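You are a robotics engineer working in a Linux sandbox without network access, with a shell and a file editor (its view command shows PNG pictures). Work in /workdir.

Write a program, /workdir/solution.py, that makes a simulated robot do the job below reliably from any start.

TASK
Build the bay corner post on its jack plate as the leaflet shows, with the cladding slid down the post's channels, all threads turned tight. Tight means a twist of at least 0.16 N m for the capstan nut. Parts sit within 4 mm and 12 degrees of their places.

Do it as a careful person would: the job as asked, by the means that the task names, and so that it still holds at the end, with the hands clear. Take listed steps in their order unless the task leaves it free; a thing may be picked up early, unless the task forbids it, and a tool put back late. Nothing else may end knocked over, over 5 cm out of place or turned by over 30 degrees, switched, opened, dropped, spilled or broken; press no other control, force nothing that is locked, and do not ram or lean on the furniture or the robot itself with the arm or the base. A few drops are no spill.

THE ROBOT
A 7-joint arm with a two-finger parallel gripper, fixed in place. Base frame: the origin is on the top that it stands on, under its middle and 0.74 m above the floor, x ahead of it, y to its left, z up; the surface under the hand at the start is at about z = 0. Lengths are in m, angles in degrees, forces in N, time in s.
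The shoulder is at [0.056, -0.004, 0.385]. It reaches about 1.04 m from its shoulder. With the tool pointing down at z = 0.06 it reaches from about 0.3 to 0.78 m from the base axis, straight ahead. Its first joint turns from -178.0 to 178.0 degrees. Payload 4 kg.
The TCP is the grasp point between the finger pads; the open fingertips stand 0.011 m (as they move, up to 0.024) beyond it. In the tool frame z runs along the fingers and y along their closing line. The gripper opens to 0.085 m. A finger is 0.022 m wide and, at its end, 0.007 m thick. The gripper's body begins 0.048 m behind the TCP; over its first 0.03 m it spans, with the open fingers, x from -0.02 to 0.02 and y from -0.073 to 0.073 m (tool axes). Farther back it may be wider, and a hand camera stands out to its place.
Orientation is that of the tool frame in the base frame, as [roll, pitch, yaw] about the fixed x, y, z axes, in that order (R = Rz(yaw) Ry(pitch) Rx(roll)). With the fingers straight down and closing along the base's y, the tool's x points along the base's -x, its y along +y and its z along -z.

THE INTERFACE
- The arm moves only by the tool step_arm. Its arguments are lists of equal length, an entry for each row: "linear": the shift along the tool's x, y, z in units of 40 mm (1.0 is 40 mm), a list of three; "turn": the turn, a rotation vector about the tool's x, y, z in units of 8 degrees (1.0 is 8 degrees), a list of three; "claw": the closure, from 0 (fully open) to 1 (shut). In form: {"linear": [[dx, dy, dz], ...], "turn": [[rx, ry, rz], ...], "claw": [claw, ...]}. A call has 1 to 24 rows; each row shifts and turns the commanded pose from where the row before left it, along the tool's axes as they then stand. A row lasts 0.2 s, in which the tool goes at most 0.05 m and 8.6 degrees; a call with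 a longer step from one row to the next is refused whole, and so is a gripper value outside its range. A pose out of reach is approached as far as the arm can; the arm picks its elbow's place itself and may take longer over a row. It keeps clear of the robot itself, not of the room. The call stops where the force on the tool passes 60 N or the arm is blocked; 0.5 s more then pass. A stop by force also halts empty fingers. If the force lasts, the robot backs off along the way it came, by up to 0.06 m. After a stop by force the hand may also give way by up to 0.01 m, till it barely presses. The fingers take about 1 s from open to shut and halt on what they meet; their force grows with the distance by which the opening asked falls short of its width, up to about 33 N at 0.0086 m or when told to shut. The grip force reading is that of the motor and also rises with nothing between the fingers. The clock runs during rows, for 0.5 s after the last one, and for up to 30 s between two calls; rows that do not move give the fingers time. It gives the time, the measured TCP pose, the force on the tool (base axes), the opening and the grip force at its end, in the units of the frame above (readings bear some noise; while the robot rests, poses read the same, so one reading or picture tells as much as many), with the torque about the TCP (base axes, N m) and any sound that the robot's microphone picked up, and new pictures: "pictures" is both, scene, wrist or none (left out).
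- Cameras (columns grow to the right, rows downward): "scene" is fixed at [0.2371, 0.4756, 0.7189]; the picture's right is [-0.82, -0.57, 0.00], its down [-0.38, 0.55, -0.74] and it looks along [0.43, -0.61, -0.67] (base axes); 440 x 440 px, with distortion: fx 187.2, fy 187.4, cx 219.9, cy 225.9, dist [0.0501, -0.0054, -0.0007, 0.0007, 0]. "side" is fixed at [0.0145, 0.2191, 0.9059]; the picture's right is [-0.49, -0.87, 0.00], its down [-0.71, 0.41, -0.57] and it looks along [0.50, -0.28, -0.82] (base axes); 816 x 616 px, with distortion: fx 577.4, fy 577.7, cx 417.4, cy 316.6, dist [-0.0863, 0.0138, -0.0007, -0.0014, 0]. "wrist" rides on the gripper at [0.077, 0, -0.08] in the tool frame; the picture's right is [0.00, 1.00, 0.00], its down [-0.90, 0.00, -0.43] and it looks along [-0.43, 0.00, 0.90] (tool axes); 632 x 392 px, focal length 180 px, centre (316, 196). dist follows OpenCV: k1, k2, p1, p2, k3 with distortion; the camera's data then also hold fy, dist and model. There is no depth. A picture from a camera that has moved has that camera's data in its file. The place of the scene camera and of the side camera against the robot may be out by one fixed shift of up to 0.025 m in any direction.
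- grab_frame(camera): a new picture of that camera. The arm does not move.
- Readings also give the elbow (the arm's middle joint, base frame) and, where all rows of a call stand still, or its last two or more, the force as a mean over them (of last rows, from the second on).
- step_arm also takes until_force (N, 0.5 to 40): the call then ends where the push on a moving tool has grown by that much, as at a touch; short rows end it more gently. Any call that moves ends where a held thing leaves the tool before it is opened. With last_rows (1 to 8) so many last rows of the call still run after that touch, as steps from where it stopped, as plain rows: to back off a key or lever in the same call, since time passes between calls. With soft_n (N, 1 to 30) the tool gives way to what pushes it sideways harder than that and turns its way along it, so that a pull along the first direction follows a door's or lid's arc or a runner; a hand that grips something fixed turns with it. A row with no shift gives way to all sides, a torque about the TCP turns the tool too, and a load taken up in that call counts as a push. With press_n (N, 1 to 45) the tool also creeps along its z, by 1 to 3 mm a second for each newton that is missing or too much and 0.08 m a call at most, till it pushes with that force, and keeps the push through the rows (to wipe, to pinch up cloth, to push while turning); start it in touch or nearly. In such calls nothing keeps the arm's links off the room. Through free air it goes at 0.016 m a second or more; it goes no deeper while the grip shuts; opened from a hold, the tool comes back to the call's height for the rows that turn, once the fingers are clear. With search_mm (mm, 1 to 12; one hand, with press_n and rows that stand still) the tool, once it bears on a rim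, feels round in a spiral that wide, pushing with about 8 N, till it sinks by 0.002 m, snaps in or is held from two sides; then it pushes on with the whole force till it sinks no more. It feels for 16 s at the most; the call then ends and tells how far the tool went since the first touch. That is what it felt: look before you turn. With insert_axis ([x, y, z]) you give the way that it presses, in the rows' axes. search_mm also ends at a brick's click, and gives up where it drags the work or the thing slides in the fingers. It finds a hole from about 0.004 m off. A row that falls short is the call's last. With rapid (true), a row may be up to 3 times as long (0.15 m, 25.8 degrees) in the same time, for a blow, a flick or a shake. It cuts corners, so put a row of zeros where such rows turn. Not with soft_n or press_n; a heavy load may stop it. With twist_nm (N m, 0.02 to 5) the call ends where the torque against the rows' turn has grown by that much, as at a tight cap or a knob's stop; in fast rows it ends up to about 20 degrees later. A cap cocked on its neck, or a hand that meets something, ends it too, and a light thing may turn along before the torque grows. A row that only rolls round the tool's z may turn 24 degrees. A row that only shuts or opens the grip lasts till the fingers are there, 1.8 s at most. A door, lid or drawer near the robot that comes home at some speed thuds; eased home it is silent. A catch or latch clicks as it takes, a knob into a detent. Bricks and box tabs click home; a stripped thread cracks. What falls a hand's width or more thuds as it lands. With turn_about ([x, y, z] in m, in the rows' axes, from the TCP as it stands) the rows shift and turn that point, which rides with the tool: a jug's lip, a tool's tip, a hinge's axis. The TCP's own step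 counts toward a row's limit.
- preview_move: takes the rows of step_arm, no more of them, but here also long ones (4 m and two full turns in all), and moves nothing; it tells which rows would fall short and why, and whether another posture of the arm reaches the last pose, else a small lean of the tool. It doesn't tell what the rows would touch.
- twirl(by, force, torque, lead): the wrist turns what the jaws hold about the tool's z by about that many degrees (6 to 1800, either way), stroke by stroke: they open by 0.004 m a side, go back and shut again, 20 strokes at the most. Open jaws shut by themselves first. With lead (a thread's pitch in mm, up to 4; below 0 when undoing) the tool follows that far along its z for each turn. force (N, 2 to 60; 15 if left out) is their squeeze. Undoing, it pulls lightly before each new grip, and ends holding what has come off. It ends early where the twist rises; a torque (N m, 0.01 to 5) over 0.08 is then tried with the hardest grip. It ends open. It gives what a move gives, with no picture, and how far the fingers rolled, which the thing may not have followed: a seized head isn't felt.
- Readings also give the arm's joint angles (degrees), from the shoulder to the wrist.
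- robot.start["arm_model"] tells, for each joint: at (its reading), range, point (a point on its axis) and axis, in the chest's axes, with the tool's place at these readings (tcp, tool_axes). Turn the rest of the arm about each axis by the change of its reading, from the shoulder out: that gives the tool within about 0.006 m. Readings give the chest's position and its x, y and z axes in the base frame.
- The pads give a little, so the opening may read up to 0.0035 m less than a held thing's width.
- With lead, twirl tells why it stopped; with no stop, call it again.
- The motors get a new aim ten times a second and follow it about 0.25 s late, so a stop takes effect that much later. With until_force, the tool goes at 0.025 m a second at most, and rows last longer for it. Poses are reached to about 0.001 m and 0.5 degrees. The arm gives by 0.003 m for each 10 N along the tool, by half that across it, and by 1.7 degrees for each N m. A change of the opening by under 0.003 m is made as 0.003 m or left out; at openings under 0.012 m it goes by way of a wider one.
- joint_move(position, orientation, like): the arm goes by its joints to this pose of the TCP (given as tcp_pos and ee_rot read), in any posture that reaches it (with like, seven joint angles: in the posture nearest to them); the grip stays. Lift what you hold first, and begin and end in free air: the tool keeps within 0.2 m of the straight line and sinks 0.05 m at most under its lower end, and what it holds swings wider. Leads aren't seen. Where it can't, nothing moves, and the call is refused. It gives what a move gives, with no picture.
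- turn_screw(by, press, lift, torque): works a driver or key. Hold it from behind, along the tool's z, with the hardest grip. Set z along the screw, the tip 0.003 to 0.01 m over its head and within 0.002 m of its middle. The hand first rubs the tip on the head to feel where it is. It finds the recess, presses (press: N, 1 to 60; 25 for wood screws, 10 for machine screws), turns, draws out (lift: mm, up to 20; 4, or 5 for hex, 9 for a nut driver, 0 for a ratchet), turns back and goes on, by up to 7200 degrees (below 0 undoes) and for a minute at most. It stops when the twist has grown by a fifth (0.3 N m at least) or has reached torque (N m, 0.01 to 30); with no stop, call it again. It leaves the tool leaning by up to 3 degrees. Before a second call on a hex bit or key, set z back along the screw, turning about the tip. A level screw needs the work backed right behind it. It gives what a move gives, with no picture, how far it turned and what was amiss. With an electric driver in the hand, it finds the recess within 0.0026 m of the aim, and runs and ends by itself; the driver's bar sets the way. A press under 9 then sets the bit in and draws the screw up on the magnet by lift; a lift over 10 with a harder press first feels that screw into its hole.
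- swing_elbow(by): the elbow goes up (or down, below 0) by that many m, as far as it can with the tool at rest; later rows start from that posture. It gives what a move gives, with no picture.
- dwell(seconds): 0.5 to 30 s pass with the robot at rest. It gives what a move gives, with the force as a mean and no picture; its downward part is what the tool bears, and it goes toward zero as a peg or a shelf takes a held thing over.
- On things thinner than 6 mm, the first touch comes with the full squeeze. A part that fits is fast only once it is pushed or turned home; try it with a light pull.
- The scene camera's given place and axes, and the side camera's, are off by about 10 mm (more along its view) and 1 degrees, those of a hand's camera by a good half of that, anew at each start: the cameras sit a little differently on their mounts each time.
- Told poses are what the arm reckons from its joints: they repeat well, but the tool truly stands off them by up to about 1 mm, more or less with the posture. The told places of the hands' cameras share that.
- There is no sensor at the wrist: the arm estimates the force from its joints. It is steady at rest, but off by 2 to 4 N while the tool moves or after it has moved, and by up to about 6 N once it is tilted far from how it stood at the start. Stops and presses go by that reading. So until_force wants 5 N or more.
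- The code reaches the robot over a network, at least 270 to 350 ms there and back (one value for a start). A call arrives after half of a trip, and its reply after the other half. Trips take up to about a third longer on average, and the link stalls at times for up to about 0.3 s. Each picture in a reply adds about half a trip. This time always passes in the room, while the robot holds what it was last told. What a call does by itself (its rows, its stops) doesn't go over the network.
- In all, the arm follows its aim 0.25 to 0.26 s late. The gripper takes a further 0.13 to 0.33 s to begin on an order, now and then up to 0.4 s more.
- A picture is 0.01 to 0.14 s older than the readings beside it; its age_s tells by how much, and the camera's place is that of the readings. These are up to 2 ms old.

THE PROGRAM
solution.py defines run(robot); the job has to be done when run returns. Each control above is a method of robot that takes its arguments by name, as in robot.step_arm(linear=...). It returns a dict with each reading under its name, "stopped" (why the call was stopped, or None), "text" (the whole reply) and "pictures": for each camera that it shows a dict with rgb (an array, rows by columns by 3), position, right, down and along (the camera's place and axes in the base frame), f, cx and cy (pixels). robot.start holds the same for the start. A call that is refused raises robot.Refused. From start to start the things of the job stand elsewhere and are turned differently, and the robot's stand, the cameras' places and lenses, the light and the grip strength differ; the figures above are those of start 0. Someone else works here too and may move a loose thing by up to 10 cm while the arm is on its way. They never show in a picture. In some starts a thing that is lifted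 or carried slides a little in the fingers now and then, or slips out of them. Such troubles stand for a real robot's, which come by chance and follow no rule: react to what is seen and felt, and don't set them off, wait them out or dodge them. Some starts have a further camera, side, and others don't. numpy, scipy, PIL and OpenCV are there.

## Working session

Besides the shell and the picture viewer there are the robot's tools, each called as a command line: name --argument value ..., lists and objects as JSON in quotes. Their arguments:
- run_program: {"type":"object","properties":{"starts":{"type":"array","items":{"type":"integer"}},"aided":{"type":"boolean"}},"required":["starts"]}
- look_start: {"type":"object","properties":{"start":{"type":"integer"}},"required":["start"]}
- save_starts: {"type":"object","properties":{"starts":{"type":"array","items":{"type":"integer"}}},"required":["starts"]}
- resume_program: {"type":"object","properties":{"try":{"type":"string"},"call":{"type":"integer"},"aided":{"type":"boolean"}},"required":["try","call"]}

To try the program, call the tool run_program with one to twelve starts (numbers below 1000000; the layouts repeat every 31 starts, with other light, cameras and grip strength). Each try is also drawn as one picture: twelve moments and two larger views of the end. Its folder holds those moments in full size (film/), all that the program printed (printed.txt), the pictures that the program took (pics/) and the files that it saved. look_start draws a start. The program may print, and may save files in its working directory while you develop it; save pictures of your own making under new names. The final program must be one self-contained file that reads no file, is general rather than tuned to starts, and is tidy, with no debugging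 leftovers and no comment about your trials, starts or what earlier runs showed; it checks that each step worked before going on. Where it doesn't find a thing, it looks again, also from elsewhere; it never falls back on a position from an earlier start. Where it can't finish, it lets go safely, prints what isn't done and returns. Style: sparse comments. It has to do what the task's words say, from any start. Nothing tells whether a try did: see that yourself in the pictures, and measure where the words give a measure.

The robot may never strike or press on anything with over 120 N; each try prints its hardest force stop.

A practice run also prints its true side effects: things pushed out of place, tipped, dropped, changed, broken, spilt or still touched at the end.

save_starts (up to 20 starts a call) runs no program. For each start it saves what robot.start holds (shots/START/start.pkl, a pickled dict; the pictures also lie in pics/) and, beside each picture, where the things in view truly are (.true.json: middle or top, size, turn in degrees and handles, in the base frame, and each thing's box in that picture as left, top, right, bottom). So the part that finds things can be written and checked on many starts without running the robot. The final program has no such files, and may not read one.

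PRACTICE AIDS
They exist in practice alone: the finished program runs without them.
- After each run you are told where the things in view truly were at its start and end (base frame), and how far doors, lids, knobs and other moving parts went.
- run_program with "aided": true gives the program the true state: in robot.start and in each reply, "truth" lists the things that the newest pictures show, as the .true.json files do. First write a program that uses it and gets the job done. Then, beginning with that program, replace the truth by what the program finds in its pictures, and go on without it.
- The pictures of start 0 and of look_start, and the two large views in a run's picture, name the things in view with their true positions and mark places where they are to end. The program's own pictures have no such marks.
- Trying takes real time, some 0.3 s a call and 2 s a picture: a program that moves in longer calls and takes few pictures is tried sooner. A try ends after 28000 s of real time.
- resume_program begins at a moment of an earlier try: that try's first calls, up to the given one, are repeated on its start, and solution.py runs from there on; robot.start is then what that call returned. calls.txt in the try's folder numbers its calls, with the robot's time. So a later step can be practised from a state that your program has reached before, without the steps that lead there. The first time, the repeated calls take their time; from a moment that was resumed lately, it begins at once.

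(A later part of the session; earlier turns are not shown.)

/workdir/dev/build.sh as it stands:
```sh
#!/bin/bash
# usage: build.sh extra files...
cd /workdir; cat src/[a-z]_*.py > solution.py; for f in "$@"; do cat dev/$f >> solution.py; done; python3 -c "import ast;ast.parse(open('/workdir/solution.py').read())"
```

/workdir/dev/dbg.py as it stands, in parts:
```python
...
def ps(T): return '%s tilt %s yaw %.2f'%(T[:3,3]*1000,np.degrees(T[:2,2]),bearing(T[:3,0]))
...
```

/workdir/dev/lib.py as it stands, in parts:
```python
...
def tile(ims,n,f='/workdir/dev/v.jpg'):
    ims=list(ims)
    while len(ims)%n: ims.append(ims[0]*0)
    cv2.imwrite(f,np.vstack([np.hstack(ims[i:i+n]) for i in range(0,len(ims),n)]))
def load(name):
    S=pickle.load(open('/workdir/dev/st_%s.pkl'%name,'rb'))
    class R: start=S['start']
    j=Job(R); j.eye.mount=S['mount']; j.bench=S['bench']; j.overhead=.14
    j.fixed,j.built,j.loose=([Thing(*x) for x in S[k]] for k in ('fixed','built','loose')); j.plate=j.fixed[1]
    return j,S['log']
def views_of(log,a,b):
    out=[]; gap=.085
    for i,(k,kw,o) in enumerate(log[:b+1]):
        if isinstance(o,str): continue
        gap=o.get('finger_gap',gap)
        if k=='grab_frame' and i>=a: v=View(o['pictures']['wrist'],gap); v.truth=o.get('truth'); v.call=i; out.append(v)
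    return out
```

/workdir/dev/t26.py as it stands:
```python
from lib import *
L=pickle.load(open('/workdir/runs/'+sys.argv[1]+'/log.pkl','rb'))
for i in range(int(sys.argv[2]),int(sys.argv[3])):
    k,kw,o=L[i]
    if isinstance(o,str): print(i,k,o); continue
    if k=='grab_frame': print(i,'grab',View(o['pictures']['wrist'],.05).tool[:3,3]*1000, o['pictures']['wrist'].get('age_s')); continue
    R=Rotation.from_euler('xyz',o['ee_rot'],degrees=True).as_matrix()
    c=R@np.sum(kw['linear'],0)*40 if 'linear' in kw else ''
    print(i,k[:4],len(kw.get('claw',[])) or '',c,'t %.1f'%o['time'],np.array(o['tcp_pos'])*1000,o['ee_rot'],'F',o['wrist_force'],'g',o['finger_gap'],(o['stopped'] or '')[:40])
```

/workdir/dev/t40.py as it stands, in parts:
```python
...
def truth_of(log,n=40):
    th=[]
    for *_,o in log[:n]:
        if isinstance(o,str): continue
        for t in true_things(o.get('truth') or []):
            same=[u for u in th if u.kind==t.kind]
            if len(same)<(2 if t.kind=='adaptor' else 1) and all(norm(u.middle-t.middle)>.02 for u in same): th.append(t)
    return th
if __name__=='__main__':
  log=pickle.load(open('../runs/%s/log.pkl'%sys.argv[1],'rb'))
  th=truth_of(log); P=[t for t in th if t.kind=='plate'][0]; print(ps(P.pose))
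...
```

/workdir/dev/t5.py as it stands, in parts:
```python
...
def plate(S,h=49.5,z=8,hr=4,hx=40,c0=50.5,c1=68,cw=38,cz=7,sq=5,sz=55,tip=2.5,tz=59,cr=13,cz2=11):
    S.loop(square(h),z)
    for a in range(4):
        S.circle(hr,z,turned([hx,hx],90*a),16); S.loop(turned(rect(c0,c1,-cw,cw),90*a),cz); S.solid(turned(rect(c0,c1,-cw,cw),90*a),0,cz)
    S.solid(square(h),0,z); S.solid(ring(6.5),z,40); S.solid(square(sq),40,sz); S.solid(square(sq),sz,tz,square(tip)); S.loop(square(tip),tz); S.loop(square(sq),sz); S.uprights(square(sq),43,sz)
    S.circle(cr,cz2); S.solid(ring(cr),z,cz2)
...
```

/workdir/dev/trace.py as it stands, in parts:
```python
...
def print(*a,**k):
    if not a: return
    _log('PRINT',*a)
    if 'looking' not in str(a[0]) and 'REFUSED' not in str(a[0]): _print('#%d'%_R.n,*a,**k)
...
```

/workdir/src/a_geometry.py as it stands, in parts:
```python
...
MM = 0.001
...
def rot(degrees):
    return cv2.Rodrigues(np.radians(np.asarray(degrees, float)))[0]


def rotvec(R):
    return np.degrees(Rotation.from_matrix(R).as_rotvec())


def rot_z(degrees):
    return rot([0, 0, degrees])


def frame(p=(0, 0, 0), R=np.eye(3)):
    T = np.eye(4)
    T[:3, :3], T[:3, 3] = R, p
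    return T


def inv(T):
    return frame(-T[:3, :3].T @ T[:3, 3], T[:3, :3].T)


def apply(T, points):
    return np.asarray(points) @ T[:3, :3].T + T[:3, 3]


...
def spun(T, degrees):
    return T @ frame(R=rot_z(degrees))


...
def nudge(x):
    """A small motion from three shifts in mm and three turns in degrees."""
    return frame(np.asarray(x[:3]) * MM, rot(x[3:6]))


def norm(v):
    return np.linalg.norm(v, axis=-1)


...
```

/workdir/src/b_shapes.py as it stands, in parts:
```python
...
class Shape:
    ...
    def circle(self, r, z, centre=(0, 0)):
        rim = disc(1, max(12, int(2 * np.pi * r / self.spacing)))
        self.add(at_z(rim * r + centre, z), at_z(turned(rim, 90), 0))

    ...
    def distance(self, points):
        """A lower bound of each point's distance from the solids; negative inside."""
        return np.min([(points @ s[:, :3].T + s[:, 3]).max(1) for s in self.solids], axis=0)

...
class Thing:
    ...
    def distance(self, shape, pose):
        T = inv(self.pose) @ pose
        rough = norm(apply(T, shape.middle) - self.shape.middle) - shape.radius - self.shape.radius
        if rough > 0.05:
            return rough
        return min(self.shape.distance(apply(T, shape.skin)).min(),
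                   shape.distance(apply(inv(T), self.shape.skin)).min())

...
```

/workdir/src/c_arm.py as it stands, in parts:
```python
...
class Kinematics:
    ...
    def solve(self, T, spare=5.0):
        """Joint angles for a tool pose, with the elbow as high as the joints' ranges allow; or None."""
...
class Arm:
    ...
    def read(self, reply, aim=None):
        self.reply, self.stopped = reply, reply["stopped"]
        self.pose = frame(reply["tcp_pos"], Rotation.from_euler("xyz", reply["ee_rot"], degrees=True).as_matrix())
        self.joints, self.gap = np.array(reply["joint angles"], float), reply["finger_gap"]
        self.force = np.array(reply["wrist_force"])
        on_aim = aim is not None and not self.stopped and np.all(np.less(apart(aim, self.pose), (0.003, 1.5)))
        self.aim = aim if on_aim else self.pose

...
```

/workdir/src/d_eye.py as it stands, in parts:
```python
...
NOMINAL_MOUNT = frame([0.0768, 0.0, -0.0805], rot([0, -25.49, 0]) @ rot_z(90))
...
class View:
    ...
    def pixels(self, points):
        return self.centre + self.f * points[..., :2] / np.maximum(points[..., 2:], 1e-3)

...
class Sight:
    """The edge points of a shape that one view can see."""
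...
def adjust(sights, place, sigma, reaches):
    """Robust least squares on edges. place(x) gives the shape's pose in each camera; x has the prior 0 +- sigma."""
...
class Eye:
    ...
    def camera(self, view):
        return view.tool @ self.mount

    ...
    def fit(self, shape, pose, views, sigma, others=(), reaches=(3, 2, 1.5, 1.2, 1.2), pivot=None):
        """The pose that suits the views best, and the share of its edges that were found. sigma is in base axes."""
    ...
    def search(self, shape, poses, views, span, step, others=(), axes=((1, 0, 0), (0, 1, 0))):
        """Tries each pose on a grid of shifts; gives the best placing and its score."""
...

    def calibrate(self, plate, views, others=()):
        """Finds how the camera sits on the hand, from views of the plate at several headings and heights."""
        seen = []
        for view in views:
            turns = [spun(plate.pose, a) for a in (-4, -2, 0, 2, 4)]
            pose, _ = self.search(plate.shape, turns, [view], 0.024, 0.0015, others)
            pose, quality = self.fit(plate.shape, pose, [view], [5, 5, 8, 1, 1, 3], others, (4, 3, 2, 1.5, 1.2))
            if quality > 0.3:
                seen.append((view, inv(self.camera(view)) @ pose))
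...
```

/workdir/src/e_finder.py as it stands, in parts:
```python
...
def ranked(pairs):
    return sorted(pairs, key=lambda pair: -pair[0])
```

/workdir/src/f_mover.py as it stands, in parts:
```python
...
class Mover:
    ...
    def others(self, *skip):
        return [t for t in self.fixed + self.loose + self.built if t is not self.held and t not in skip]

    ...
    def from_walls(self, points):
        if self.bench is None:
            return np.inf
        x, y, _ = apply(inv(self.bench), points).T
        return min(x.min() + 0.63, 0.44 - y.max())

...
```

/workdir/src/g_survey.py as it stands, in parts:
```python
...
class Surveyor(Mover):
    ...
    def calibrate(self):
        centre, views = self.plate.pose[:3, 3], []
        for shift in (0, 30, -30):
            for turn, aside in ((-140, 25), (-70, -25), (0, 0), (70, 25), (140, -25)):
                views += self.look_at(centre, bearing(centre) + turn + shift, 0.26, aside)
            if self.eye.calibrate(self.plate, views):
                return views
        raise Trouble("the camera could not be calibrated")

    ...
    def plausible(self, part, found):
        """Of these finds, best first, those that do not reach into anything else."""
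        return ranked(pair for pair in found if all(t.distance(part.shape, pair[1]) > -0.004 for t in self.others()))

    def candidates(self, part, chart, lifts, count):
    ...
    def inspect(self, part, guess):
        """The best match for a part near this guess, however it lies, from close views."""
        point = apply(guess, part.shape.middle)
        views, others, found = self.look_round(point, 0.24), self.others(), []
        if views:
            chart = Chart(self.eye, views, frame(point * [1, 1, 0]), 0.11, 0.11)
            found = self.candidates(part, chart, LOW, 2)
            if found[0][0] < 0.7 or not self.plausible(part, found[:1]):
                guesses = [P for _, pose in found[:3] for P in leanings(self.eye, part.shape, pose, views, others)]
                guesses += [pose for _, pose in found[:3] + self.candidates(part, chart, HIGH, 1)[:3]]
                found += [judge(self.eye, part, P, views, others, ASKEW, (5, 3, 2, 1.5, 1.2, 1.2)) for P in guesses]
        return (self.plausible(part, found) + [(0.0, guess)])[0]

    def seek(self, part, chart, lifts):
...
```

```bash
cd /workdir/dev; cat > t41.py <<'EOF'
"reference mounts by a bundle over all parts"
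from t40 import *
def vec(M): D=inv(NOMINAL_MOUNT)@M; return np.r_[D[:3,3]*1000,rotvec(D[:3,:3])]
def bundle(eye,th,V):
    S=[]
    for i,v in enumerate(V):
        for k,t in enumerate(th):
            if t.kind=='leaflet': continue
            o=[u for u in th if u is not t]; c=eye.camera(v)
            if norm(c[:3,3]-t.middle)>.42 or len(Sight(v,c,t.shape,t.pose,o))<50: continue
            g=eye.search(t.shape,[t.pose],[v],.008,.001,o)[0]
            p,q=eye.fit(t.shape,g,[v],[3,3,3,.3,.3,3],o)
            if q<.6: continue
            s=Sight(v,c,t.shape,p,o); uv=v.pixels(apply(inv(c)@p,s.points))
            loc=apply(inv(p),apply(p,s.points).mean(0)); S.append((i,k,loc,v.pixels(apply(inv(c)@p,loc))))
    M=eye.mount; n=len(th)
    def res(x):
        m=M@nudge(x); C=[inv(v.tool@nudge(x[6+2*n+6*i:])@m) for i,v in enumerate(V)]
        return np.concatenate([V[i].pixels(apply(C[i],apply(th[k].pose,loc)+np.r_[x[6+2*k:8+2*k],0]*MM))-uv for i,k,loc,uv in S])
    sig=np.r_[8,8,8,1,1,1,[.6]*(2*n),np.tile([.4,.4,.4,.05,.05,.05],len(V))]; x=np.zeros(len(sig))
    r=res(x); J=np.array([(res(x+.01*e)-r)/.01 for e in np.eye(len(x))]).T
    for _ in range(8):
        w=1/(1+((r+J@x)/.6)**2)/.25**2; H=J.T@(J*w[:,None])+np.diag(sig**-2.); x=-np.linalg.solve(H,J.T@(w*r))
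    return M@nudge(x),len(S),np.median(abs(r+J@x)),np.sqrt(np.diag(np.linalg.inv(H)))[:6]
if __name__=='__main__':
  for f in sorted(glob.glob('cal/0*.pkl'))[int(sys.argv[1])::2]:
    D=pickle.load(open(f,'rb')); th=truth_of(D['log']); c=D['call']
    V=views_of(D['log'],0,c)[-5:]; W=V+views_of(D['log'],c+1,c+11)
    eye=Eye(); plate=Thing('plate',D['plate']); eye.calibrate(plate,V); m0=vec(eye.mount)
    for _ in range(2): eye.mount,n,med,sd=bundle(eye,th,W)
    D['ref']=eye.mount; D['th']=[(t.kind,t.pose) for t in th]; pickle.dump(D,open(f,'wb'))
    print(f[4:-4].ljust(13),'ref',vec(eye.mount)[:3].round(1),'err',(m0-vec(eye.mount)).round(2),n,'%.2f'%med,'sdz %.1f'%sd[2],flush=True)
EOF
export OMP_NUM_THREADS=1 OPENBLAS_NUM_THREADS=1; time (python3 t41.py 0 > a.txt 2>&1 & python3 t41.py 1  > b.txt 2>&1; wait); cat a.txt b.txt | sort
```

```text
016_start0    ref [ 6.3 -0.8  5.1] err [ 0.35  0.52 -0.53  0.1  -0.06  0.03] 44 0.08 sdz 0.2
016_start12   ref [-7.9 -0.9 -6.4] err [-0.07  0.01 -0.57 -0.02  0.01 -0.06] 29 0.07 sdz 0.3
016_start13   ref [-0.3 -7.5 -4.3] err [-0.2  -1.29 -1.25 -0.17  0.04  0.06] 35 0.11 sdz 0.3
016_start14   ref [ 6.3 -1.8 -2.4] err [ 0.27  0.34 -0.01  0.09 -0.04  0.02] 50 0.07 sdz 0.3
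016_start15   ref [4.8 5.7 2.1] err [-0.52  0.21 -0.24  0.07  0.05  0.24] 31 0.07 sdz 0.3
016_start17   ref [-0.9 -7.3 -8.4] err [ 0.18 -0.17 -0.4  -0.05 -0.01  0.04] 41 0.07 sdz 0.3
016_start18   ref [-5.7 -4.3 -1.4] err [-0.03 -0.82 -0.69 -0.15 -0.04  0.15] 34 0.08 sdz 0.3
016_start3    ref [-1.9 -2.2 -2.1] err [-0.27  0.12 -0.46  0.05 -0.03  0.19] 32 0.07 sdz 0.3
023_start14   ref [ 6.4 -1.8 -2.2] err [ 0.21  0.29 -0.11  0.07 -0.01 -0.01] 51 0.07 sdz 0.3
023_start19   ref [-4.1  5.1  1.1] err [ 0.28  0.5  -1.01  0.11 -0.04  0.07] 32 0.10 sdz 0.3
023_start23   ref [ 1.9  1.6 11.4] err [-0.17 -0.1   0.07 -0.01  0.05 -0.  ] 56 0.07 sdz 0.2
023_start26   ref [-1.8 -6.1  9.2] err [ 0.33  0.41  0.07  0.12 -0.07 -0.04] 47 0.08 sdz 0.2
023_start27   ref [-1.9 -0.1  8.4] err [ 0.16 -0.51 -0.47 -0.16 -0.04 -0.1 ] 39 0.06 sdz 0.3
023_start3    ref [-2.  -2.1 -2.1] err [-0.2   0.05 -0.28  0.04 -0.04  0.21] 32 0.07 sdz 0.3
023_start30   ref [-1.8  0.   3.1] err [ 0.67  0.17 -0.62  0.03 -0.12 -0.01] 33 0.07 sdz 0.3
023_start9    ref [-4.8  7.5  0.6] err [ 0.14  0.26 -0.13  0.09 -0.01  0.08] 35 0.06 sdz 0.2
024_start30   ref [-1.9 -0.   3. ] err [ 0.79  0.45 -0.6   0.08 -0.15 -0.01] 34 0.06 sdz 0.3
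024_start61   ref [ 2.6 -1.4 -3.5] err [ 0.33  0.22 -0.71  0.05 -0.03 -0.01] 33 0.07 sdz 0.3
025_start200  ref [-0.  -2.5  5.7] err [ 0.16  0.11 -0.25  0.07 -0.03 -0.06] 49 0.08 sdz 0.3
025_start201  ref [-5.8 -1.7  3.3] err [-0.21 -1.09  0.45 -0.15 -0.04  0.27] 26 0.07 sdz 0.3
025_start202  ref [-3.9 -6.3  7. ] err [-0.34  0.68 -0.6   0.18  0.07 -0.01] 35 0.09 sdz 0.3
025_start203  ref [-4.7  3.9  1.7] err [-0.03  0.59 -0.47  0.05  0.01  0.02] 40 0.08 sdz 0.3
025_start204  ref [-2.8 -4.8  0.2] err [ 0.19 -0.76 -0.74 -0.11 -0.1   0.12] 26 0.12 sdz 0.3
025_start205  ref [ -4.8  -7.1 -10.2] err [ 0.11 -0.42 -0.32 -0.07 -0.01 -0.01] 29 0.07 sdz 0.3
025_start206  ref [-0.7  0.7 -0.9] err [-0.42 -0.06 -0.06 -0.01  0.03  0.09] 38 0.07 sdz 0.3
025_start207  ref [-2.3 -6.1  1.2] err [ 0.41  0.36 -0.33  0.1  -0.12 -0.07] 39 0.07 sdz 0.2
025_start208  ref [-1.9  0.4  6.2] err [-0.29  0.18 -0.35  0.08  0.08 -0.02] 36 0.07 sdz 0.3
025_start209  ref [-6.3  6.9 -3. ] err [ 0.23  0.26 -0.5   0.05 -0.   -0.06] 43 0.06 sdz 0.3
025_start210  ref [-3.7 -1.7  7.9] err [ 0.59  0.05 -0.33  0.04 -0.12  0.03] 40 0.07 sdz 0.3
025_start211  ref [-4.9 -5.  -1.9] err [ 1.22  0.32 -2.83  0.09  0.12  0.01] 43 0.08 sdz 0.2
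real	0m47.350s
user	1m29.222s
sys	0m0.602s
```

```bash
cd /workdir/dev; cat > t42.py <<'EOF'
from t41 import *
import lib
D=pickle.load(open('cal/025_start211.pkl','rb')); V=views_of(D['log'],0,D['call'])[-5:]
print(ps(D['plate']))
eye=Eye(); plate=Thing('plate',D['plate']); fit=Eye.fit; adj=adjust
def f2(s,shape,pose,views,*a,**k):
    r=fit(s,shape,pose,views,*a,**k); print('  fit',ps(pose),'->',ps(r[0]),'%.2f'%r[1]); return r
Eye.fit=f2
def a2(*a):
    r=adj(*a)
    if len(r[0])>20: print('adjust',r[1],r[0][:9],r[0][-1],'\n',r[0][9:-1].reshape(-1,6))
    return r
lib.adjust=a2
eye.calibrate(plate,V); print(vec(eye.mount)-vec(D['ref']),ps(plate.pose))
EOF
python3 t42.py
```

```text
[495.01  47.88   0.  ] tilt [0. 0.] yaw -135.00
  fit [511.51  64.38   0.  ] tilt [0. 0.] yaw -135.00 -> [511.68  64.08  -0.91] tilt [ 0.16 -0.98] yaw -135.07 0.47
  fit [490.51  65.88   0.  ] tilt [0. 0.] yaw -135.00 -> [492.1   67.13  -4.74] tilt [ 0.81 -0.24] yaw -135.18 0.87
  fit [495.01  53.88   0.  ] tilt [0. 0.] yaw -135.00 -> [494.96  53.91  -3.27] tilt [0.36 0.74] yaw -135.18 0.93
  fit [510.01  53.88   0.  ] tilt [0. 0.] yaw -135.00 -> [510.67  53.51  -1.51] tilt [-0.58  0.6 ] yaw -135.12 0.86
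  fit [513.01  67.38   0.  ] tilt [0. 0.] yaw -135.00 -> [511.8   65.55  -4.65] tilt [-0.67 -0.44] yaw -135.15 0.92
adjust 0.5614307681949715 [-1.74 -0.26  1.78  0.15  0.08 -0.22  0.73 -0.98  0.19] 0.3662945248438235 
 [[-0.28  0.22 -0.14 -0.02 -0.02  0.01]
 [-0.16  0.15  0.11 -0.01 -0.01 -0.01]
 [ 0.59  0.32  0.18 -0.02  0.04  0.  ]
 [-0.03 -0.48  0.15  0.03 -0.   -0.01]
 [-0.12 -0.21 -0.3   0.02 -0.01 -0.  ]]
[ 1.22  0.32 -2.83  0.09  0.12  0.01] [503.24  61.59   0.  ] tilt [0. 0.] yaw -135.04
```

```bash
cd /workdir/dev; cat > t43.py <<'EOF'
from t41 import *
D=pickle.load(open('cal/025_start211.pkl','rb')); V=views_of(D['log'],54,57)
eye=Eye(); eye.mount=D['ref']; B=frame([.502,.064,0],rot_z(-135))
t=Thing('cover',B@frame([-.3199,.44985,.05],rot([0,-90,0])))
ims=[]
for v in V:
    im=(255*(v.rgb[...,::-1]/255)**.8).astype(np.uint8).copy(); uv=v.pixels(apply(inv(eye.camera(v)),t.middle))
    cv2.circle(im,tuple(uv.round().astype(int).tolist()),40,(0,0,255),1); ims.append(im)
tile(ims,2)
EOF
python3 t43.py
```

```text
(no output)
```

View /workdir/dev/v.jpg

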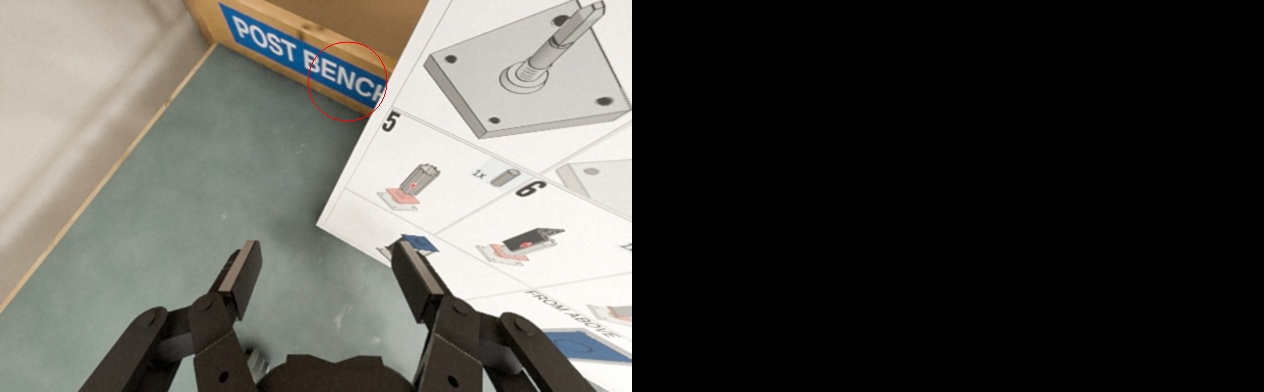

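```bash
cd /workdir; python3 - <<'EOF'
def sub(f,a,b):
    s=open(f).read(); assert s.count(a)==1,(f,a,s.count(a)); open(f,'w').write(s.replace(a,b))
s=open('src/d_eye.py').read()
i=s.index('    def calibrate(')
s=s[:i]+'''    def calibrate(self, plate, views, span):
        """Finds how the camera sits on the hand, from views of the plate at several headings; False if it can't."""
        fits, turns = [], [spun(plate.pose, a) for a in (-4, -2, 0, 2, 4)]
        for view in views:
            pose, _ = self.search(plate.shape, turns, [view], span, 0.0015)
            fits.append(self.fit(plate.shape, pose, [view], [5, 5, 8, 1, 1, 3], reaches=(4, 3, 2, 1.5, 1.2)))
        least = max([0.3] + [0.65 * quality for _, quality in fits])
        seen = [(v, inv(self.camera(v)) @ pose) for v, (pose, quality) in zip(views, fits) if quality > least]
        if len(seen) < 5:
            return False

        # The unknowns: the mount (6), the plate's place and turn (3), and the arm's own error in each view (6).
        def place(x):
            pose, mount = plate.pose @ nudge([x[6], x[7], 0, 0, 0, x[8]]), self.mount @ nudge(x)
            return [inv(v.tool @ nudge(x[9 + 6 * i:]) @ mount) @ pose for i, (v, _) in enumerate(seen)]

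        def corners(poses):
            return np.ravel([v.pixels(apply(T, plate.shape.corners[:8])) for (v, _), T in zip(seen, poses)])

        sigma = np.r_[8, 8, 8, 1, 1, 1, 20, 20, 5, np.tile([0.2, 0.2, 0.3, 0.03, 0.03, 0.03], len(seen))]
        x = np.zeros(len(sigma))
        for _ in range(3):
            r = corners(place(x)) - corners([T for _, T in seen])
            J = np.array([(corners(place(x + 0.01 * e)) - corners(place(x))) / 0.01 for e in np.eye(len(x))]).T
            x -= np.linalg.solve(J.T @ J / 0.3**2 + np.diag(sigma**-2.0), J.T @ r / 0.3**2 + x / sigma**2)
        mount = self.mount @ nudge(x)
        sights = [Sight(v, v.tool @ mount, plate.shape, v.tool @ mount @ T) for v, T in seen]
        x[9:] = 0
        dx, quality = adjust(sights, lambda d: place(x + d[:-1]), sigma, (2, 1.5, 1.2, 1.2))
        x += dx[:-1]
        if quality > 0.45:
            self.mount = self.mount @ nudge(x)
            plate.pose = plate.pose @ nudge([x[6], x[7], 0, 0, 0, x[8]])
        return quality > 0.45
'''
open('src/d_eye.py','w').write(s)
sub('src/g_survey.py','''            if self.eye.calibrate(self.plate, views):''','''            if self.eye.calibrate(self.plate, views, 0.054) and self.eye.calibrate(self.plate, views, 0.006):''')
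sub('src/g_survey.py','''        """Of these finds, best first, those that do not reach into anything else."""
        return ranked(pair for pair in found if all(t.distance(part.shape, pair[1]) > -0.004 for t in self.others()))
''','''        """Of these finds, best first, those that do not reach into the walls or anything else."""
        return ranked((merit, pose) for merit, pose in found if self.from_walls(apply(pose, part.shape.corners)) > 0
                      and all(t.distance(part.shape, pose) > -0.004 for t in self.others()))
''')
sub('src/g_survey.py','''        return (self.plausible(part, found) + [(0.0, guess)])[0]
''','''        merit, pose = (self.plausible(part, found) + [(0.0, guess)])[0]
        return merit * (1 if len(views) > 1 else 0.75), pose
''')
EOF
cd dev; cat > t44.py <<'EOF'
from t41 import *
import lib
adj=adjust; fit=Eye.fit
def a2(*a):
    r=adj(*a)
    if len(r[0])>20: Q.append(r[1])
    return r
lib.adjust=a2
def f2(s,*a,**k):
    r=fit(s,*a,**k); F.append(r[1]); return r
Eye.fit=f2
for f in sorted(glob.glob('cal/0*.pkl'))[int(sys.argv[1])::2]:
    D=pickle.load(open(f,'rb')); c=D['call']; V=views_of(D['log'],0,c)[-5:]; Q=[];F=[]; t0=time.process_time()
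    eye=Eye(); plate=Thing('plate',D['plate']); ok=eye.calibrate(plate,V,.054) and eye.calibrate(plate,V,.006)
    P=[p for k,p in D['th'] if k=='plate'][0]
    print(f[4:-4].ljust(13),ok,(vec(eye.mount)-vec(D['ref']))[:3].round(1),np.array(Q),'%.2f %.2f'%(min(F[:5]),max(F[:5])),'init %.0f'%(norm((D['plate']-P)[:2,3])*1000),'%.1fs'%(time.process_time()-t0))
EOF
sed -i 's/^from t40 import \*/from t40 import *\nimport time/' t41.py;  export OMP_NUM_THREADS=1 OPENBLAS_NUM_THREADS=1; time (python3 t44.py 0 > a.txt 2>&1 & python3 t44.py 1  > b.txt 2>&1; wait); cat a.txt b.txt | sort
```

```text
016_start0    True [ 0.3  0.5 -0.5] [0.82 0.82] 0.87 0.93 init 9 1.2s
016_start12   True [-0.1  0.  -0.6] [0.82 0.82] 0.85 0.93 init 6 1.2s
016_start13   False [0.3 7.5 4.3] [] 0.57 0.91 init 7 0.8s
016_start14   True [ 0.3  0.3 -0. ] [0.83 0.83] 0.84 0.93 init 5 1.2s
016_start15   True [-0.5  0.2 -0.2] [0.81 0.81] 0.80 0.92 init 12 1.1s
016_start17   True [ 0.2 -0.2 -0.4] [0.79 0.79] 0.88 0.94 init 10 1.2s
016_start18   True [-0.  -0.8 -0.7] [0.78 0.78] 0.81 0.92 init 14 1.1s
016_start3    True [-0.3  0.1 -0.5] [0.79 0.79] 0.80 0.93 init 5 1.2s
023_start14   True [ 0.2  0.3 -0.1] [0.83 0.83] 0.84 0.93 init 5 1.1s
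023_start19   True [ 0.3  0.5 -1. ] [0.81 0.81] 0.82 0.92 init 11 1.1s
023_start23   True [-0.2 -0.1  0.1] [0.83 0.83] 0.87 0.94 init 5 1.1s
023_start26   True [0.3 0.4 0.1] [0.84 0.84] 0.88 0.93 init 3 1.1s
023_start27   True [ 0.2 -0.5 -0.5] [0.8 0.8] 0.77 0.94 init 4 1.1s
023_start3    True [-0.2  0.1 -0.3] [0.78 0.78] 0.78 0.93 init 5 1.1s
023_start30   True [ 0.7  0.2 -0.6] [0.76 0.76] 0.78 0.90 init 2 1.1s
023_start9    True [ 0.1  0.3 -0.1] [0.79 0.79] 0.84 0.94 init 7 1.1s
024_start30   True [ 0.8  0.5 -0.6] [0.77 0.77] 0.80 0.90 init 2 1.1s
024_start61   True [ 0.3  0.2 -0.7] [0.77 0.77] 0.84 0.90 init 8 1.1s
025_start200  True [ 0.2  0.1 -0.3] [0.78 0.78] 0.74 0.92 init 1 1.1s
025_start201  True [-0.2 -1.1  0.4] [0.73 0.73] 0.77 0.92 init 7 1.1s
025_start202  True [-0.3  0.7 -0.6] [0.78 0.78] 0.80 0.93 init 9 1.1s
025_start203  True [-0.   0.6 -0.5] [0.81 0.81] 0.83 0.93 init 4 1.1s
025_start204  True [ 0.2 -0.8 -0.7] [0.75 0.75] 0.75 0.91 init 5 1.1s
025_start205  True [ 0.1 -0.4 -0.3] [0.79 0.79] 0.85 0.91 init 12 1.1s
025_start206  True [-0.4 -0.1 -0.1] [0.8 0.8] 0.85 0.93 init 4 1.1s
025_start207  True [ 0.4  0.4 -0.3] [0.78 0.78] 0.79 0.92 init 9 1.1s
025_start208  True [-0.3  0.2 -0.3] [0.79 0.79] 0.83 0.91 init 2 1.2s
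025_start209  True [ 0.2  0.3 -0.5] [0.78 0.78] 0.81 0.92 init 7 1.1s
025_start210  True [ 0.6  0.1 -0.3] [0.77 0.77] 0.84 0.92 init 6 1.1s
025_start211  True [-0.4  0.2 -0.2] [0.79 0.79] 0.86 0.93 init 18 1.1s
real	0m19.245s
user	0m36.935s
sys	0m0.410s
```

```bash
cd /workdir/dev; cat > t45.py <<'EOF'
from lib import *
for run in sys.argv[1:]:
    log=pickle.load(open('../runs/%s/log.pkl'%run,'rb')); last=None; lc=0
    for i,(k,kw,o) in enumerate(log):
        if isinstance(o,str): continue
        for t in o.get('truth') or []:
            if t['name']=='leaflet':
                c=(tuple(t['centre']),t['yaw'])
                if last and (norm(np.subtract(c[0],last[0]))>.0005 or abs(c[1]-last[1])>.5): print(run,'between',lc,i,last,c)
                last=c; lc=i
EOF
python3 t45.py 025_start201 023_start3; python3 t26.py 025_start201 218 262 | cut -c1-150
```

```text
025_start201 between 225 226 ((0.659, 0.184, 0.133), -90.0) ((0.661, 0.185, 0.133), -89.0)
023_start3 between 212 213 ((0.625, 0.22, 0.133), -88.0) ((0.626, 0.22, 0.133), -88.0)
218 step 2 [  0.03   0.08 -30.  ] t 647.8 [ 523.4 -128.   161.9] [-179.9, -0.1, 46.6] F [0.5, -0.4, 1.6] g 0.0703 
219 grab [ 523.59 -127.65  161.96] 0.029
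220 step 2 [  1.48  -1.92 -19.51] t 649.5 [ 525.3 -130.1  141.7] [-179.9, -0.1, 47.1] F [0.7, 1.8, 1.0] g 0.0703 
221 grab [ 525.22 -129.67  142.07] 0.046
222 step 4 [  0.29  -0.03 -39.37] t 652.5 [ 525.4 -130.2  102.6] [-180.0, -0.1, 47.1] F [1.0, -0.6, 1.3] g 0.0703 
223 grab [ 525.2  -129.77  102.68] 0.046
224 step 1 [0. 0. 0.] t 655.3 [ 525.4 -130.2  103.1] [-180.0, -0.1, 46.7] F [0.5, -0.4, 2.4] g 0.054 
225 step 8 [ -0.46  -0.25 147.13] t 657.8 [ 525.4 -130.1  250.6] [-180.0, -0.1, 46.7] F [0.3, 1.3, 0.0] g 0.054 
226 join   t 661.2 [457.1  98.3 275.4] [180.0, 0.1, 123.9] F [-1.3, 1.0, 1.0] g 0.0224 the held thing left the tool; the comman
227 step 1 [0. 0. 0.] t 663.1 [457.6  97.2 275.5] [179.9, 0.1, 123.5] F [-1.2, 0.7, 0.1] g 0.0347 
228 step 1 [0. 0. 0.] t 664.9 [457.6  97.2 275.4] [179.9, 0.1, 123.5] F [-1.1, 0.5, 0.0] g 0.0851 
229 step 3 [-0.09 -0.06 60.62] t 666.5 [457.6  96.9 335.5] [179.9, 0.1, 123.5] F [0.5, -1.1, 1.3] g 0.0851 
230 join   t 678.2 [469.1 249.  339.5] [-179.9, -24.0, -46.9] F [-0.3, -1.7, 2.6] g 0.0851 
231 step 6 [  -0.13   -0.12 -108.64] t 680.2 [469.2 248.8 230.8] [179.9, -24.0, -46.9] F [-2.1, 0.6, 1.0] g 0.0851 
232 grab [469.54 248.81 231.27] 0.033
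233 step 6 [  0.    -0.26 108.64] t 683.2 [468.9 249.5 339.6] [-179.9, -23.9, -46.9] F [-1.6, -0.1, -0.3] g 0.0851 
234 join   t 689.4 [491.4 113.8 313.5] [180.0, 2.9, 13.4] F [-0.3, -0.7, 0.5] g 0.0851 
235 join   t 695.5 [531.  -17.7 339.7] [179.9, -23.8, 72.9] F [0.2, 0.3, 2.3] g 0.0851 
236 step 6 [  -0.06   -0.18 -108.64] t 697.5 [530.1 -18.3 230.3] [-180.0, -23.9, 72.9] F [-0.1, -0.7, 2.2] g 0.0851 
237 grab [530.45 -17.6  231.1 ] 0.05
238 join   t 701.2 [435.9 -39.3 231.2] [179.9, -24.0, 132.8] F [1.3, 1.3, 0.1] g 0.0851 
239 grab [435.87 -38.77 231.16] 0.047
240 join   t 726.8 [497.  240.1 161.5] [179.9, -12.1, -43.0] F [-0.3, 0.4, 1.6] g 0.0851 
241 grab [497.37 239.75 161.53] 0.055
242 join   t 732.7 [432.  131.3 175.2] [-180.0, -12.0, 17.0] F [0.8, -0.3, 2.3] g 0.0851 
243 grab [432.51 131.95 175.44] 0.055
244 join   t 738.2 [518.4  56.9 161.4] [-179.9, -12.3, 56.9] F [1.0, -1.7, -0.6] g 0.0851 
245 grab [518.18  57.48 161.45] 0.045
246 join   t 743.3 [463.1  50.8 161.5] [179.9, -11.9, 136.9] F [1.9, 1.0, -0.4] g 0.0851 
247 grab [463.11  50.88 161.69] 0.038
248 step 1 [0. 0. 0.] t 750.4 [463.2  50.6 161.6] [179.9, -11.9, 136.8] F [1.9, 1.0, -0.4] g 0.0703 
249 step 2 [-0.08 -0.   32.13] t 751.6 [462.6  50.3 193.5] [179.9, -11.9, 136.8] F [0.1, 0.1, 0.9] g 0.0703 
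250 join   t 759.3 [458.9 137.2 194.2] [179.9, -19.9, 21.1] F [-0.5, -0.4, 3.2] g 0.0703 
251 step 2 [ -0.03  -0.06 -30.  ] t 760.5 [459.3 137.4 164.2] [179.9, -19.9, 21.1] F [-0.2, -0.6, 3.0] g 0.0703 
252 grab [459.66 137.82 164.53] 0.048
253 step 6 [  0.12   0.48 -95.04] t 763.0 [459.7 137.6  68.6] [179.9, -19.9, 21.0] F [0.4, 0.7, 3.8] g 0.0703 
254 grab [459.64 137.77  69.13] 0.056
255 step 4 [  0.3   -0.32 -38.14] t 765.9 [459.7 137.6  31. ] [179.9, -19.9, 21.0] F [-0.3, -0.5, 3.3] g 0.0703 
256 grab [460.17 138.    31.11] 0.049
257 step 1 [0. 0. 0.] t 768.5 [459.8 137.5  30.8] [179.9, -19.9, 21.0] F [-0.5, -1.0, 4.4] g 0.054 
258 step 15 [  0.17   1.1  295.42] t 772.7 [459.4 136.9 326. ] [179.8, -19.9, 21.1] F [0.6, -2.1, 1.6] g 0.054 
259 join   t 779.1 [321.  392.2 371.8] [-179.2, 70.1, -179.0] F [0.4, -0.6, 3.7] g 0.054 
260 step 8 [  -0.03    0.02 -150.  ] t 781.5 [321.3 392.3 222.2] [-179.3, 70.1, -179.1] F [-1.1, -1.8, 3.7] g 0.054 
261 grab [322.11 391.88 222.44] 0.035
```

```bash
cd /workdir; dev/build.sh dbg.py trace.py; awk 'length>120{print FILENAME": "FNR": "length}' src/*.py
```

```text
(no output)
```

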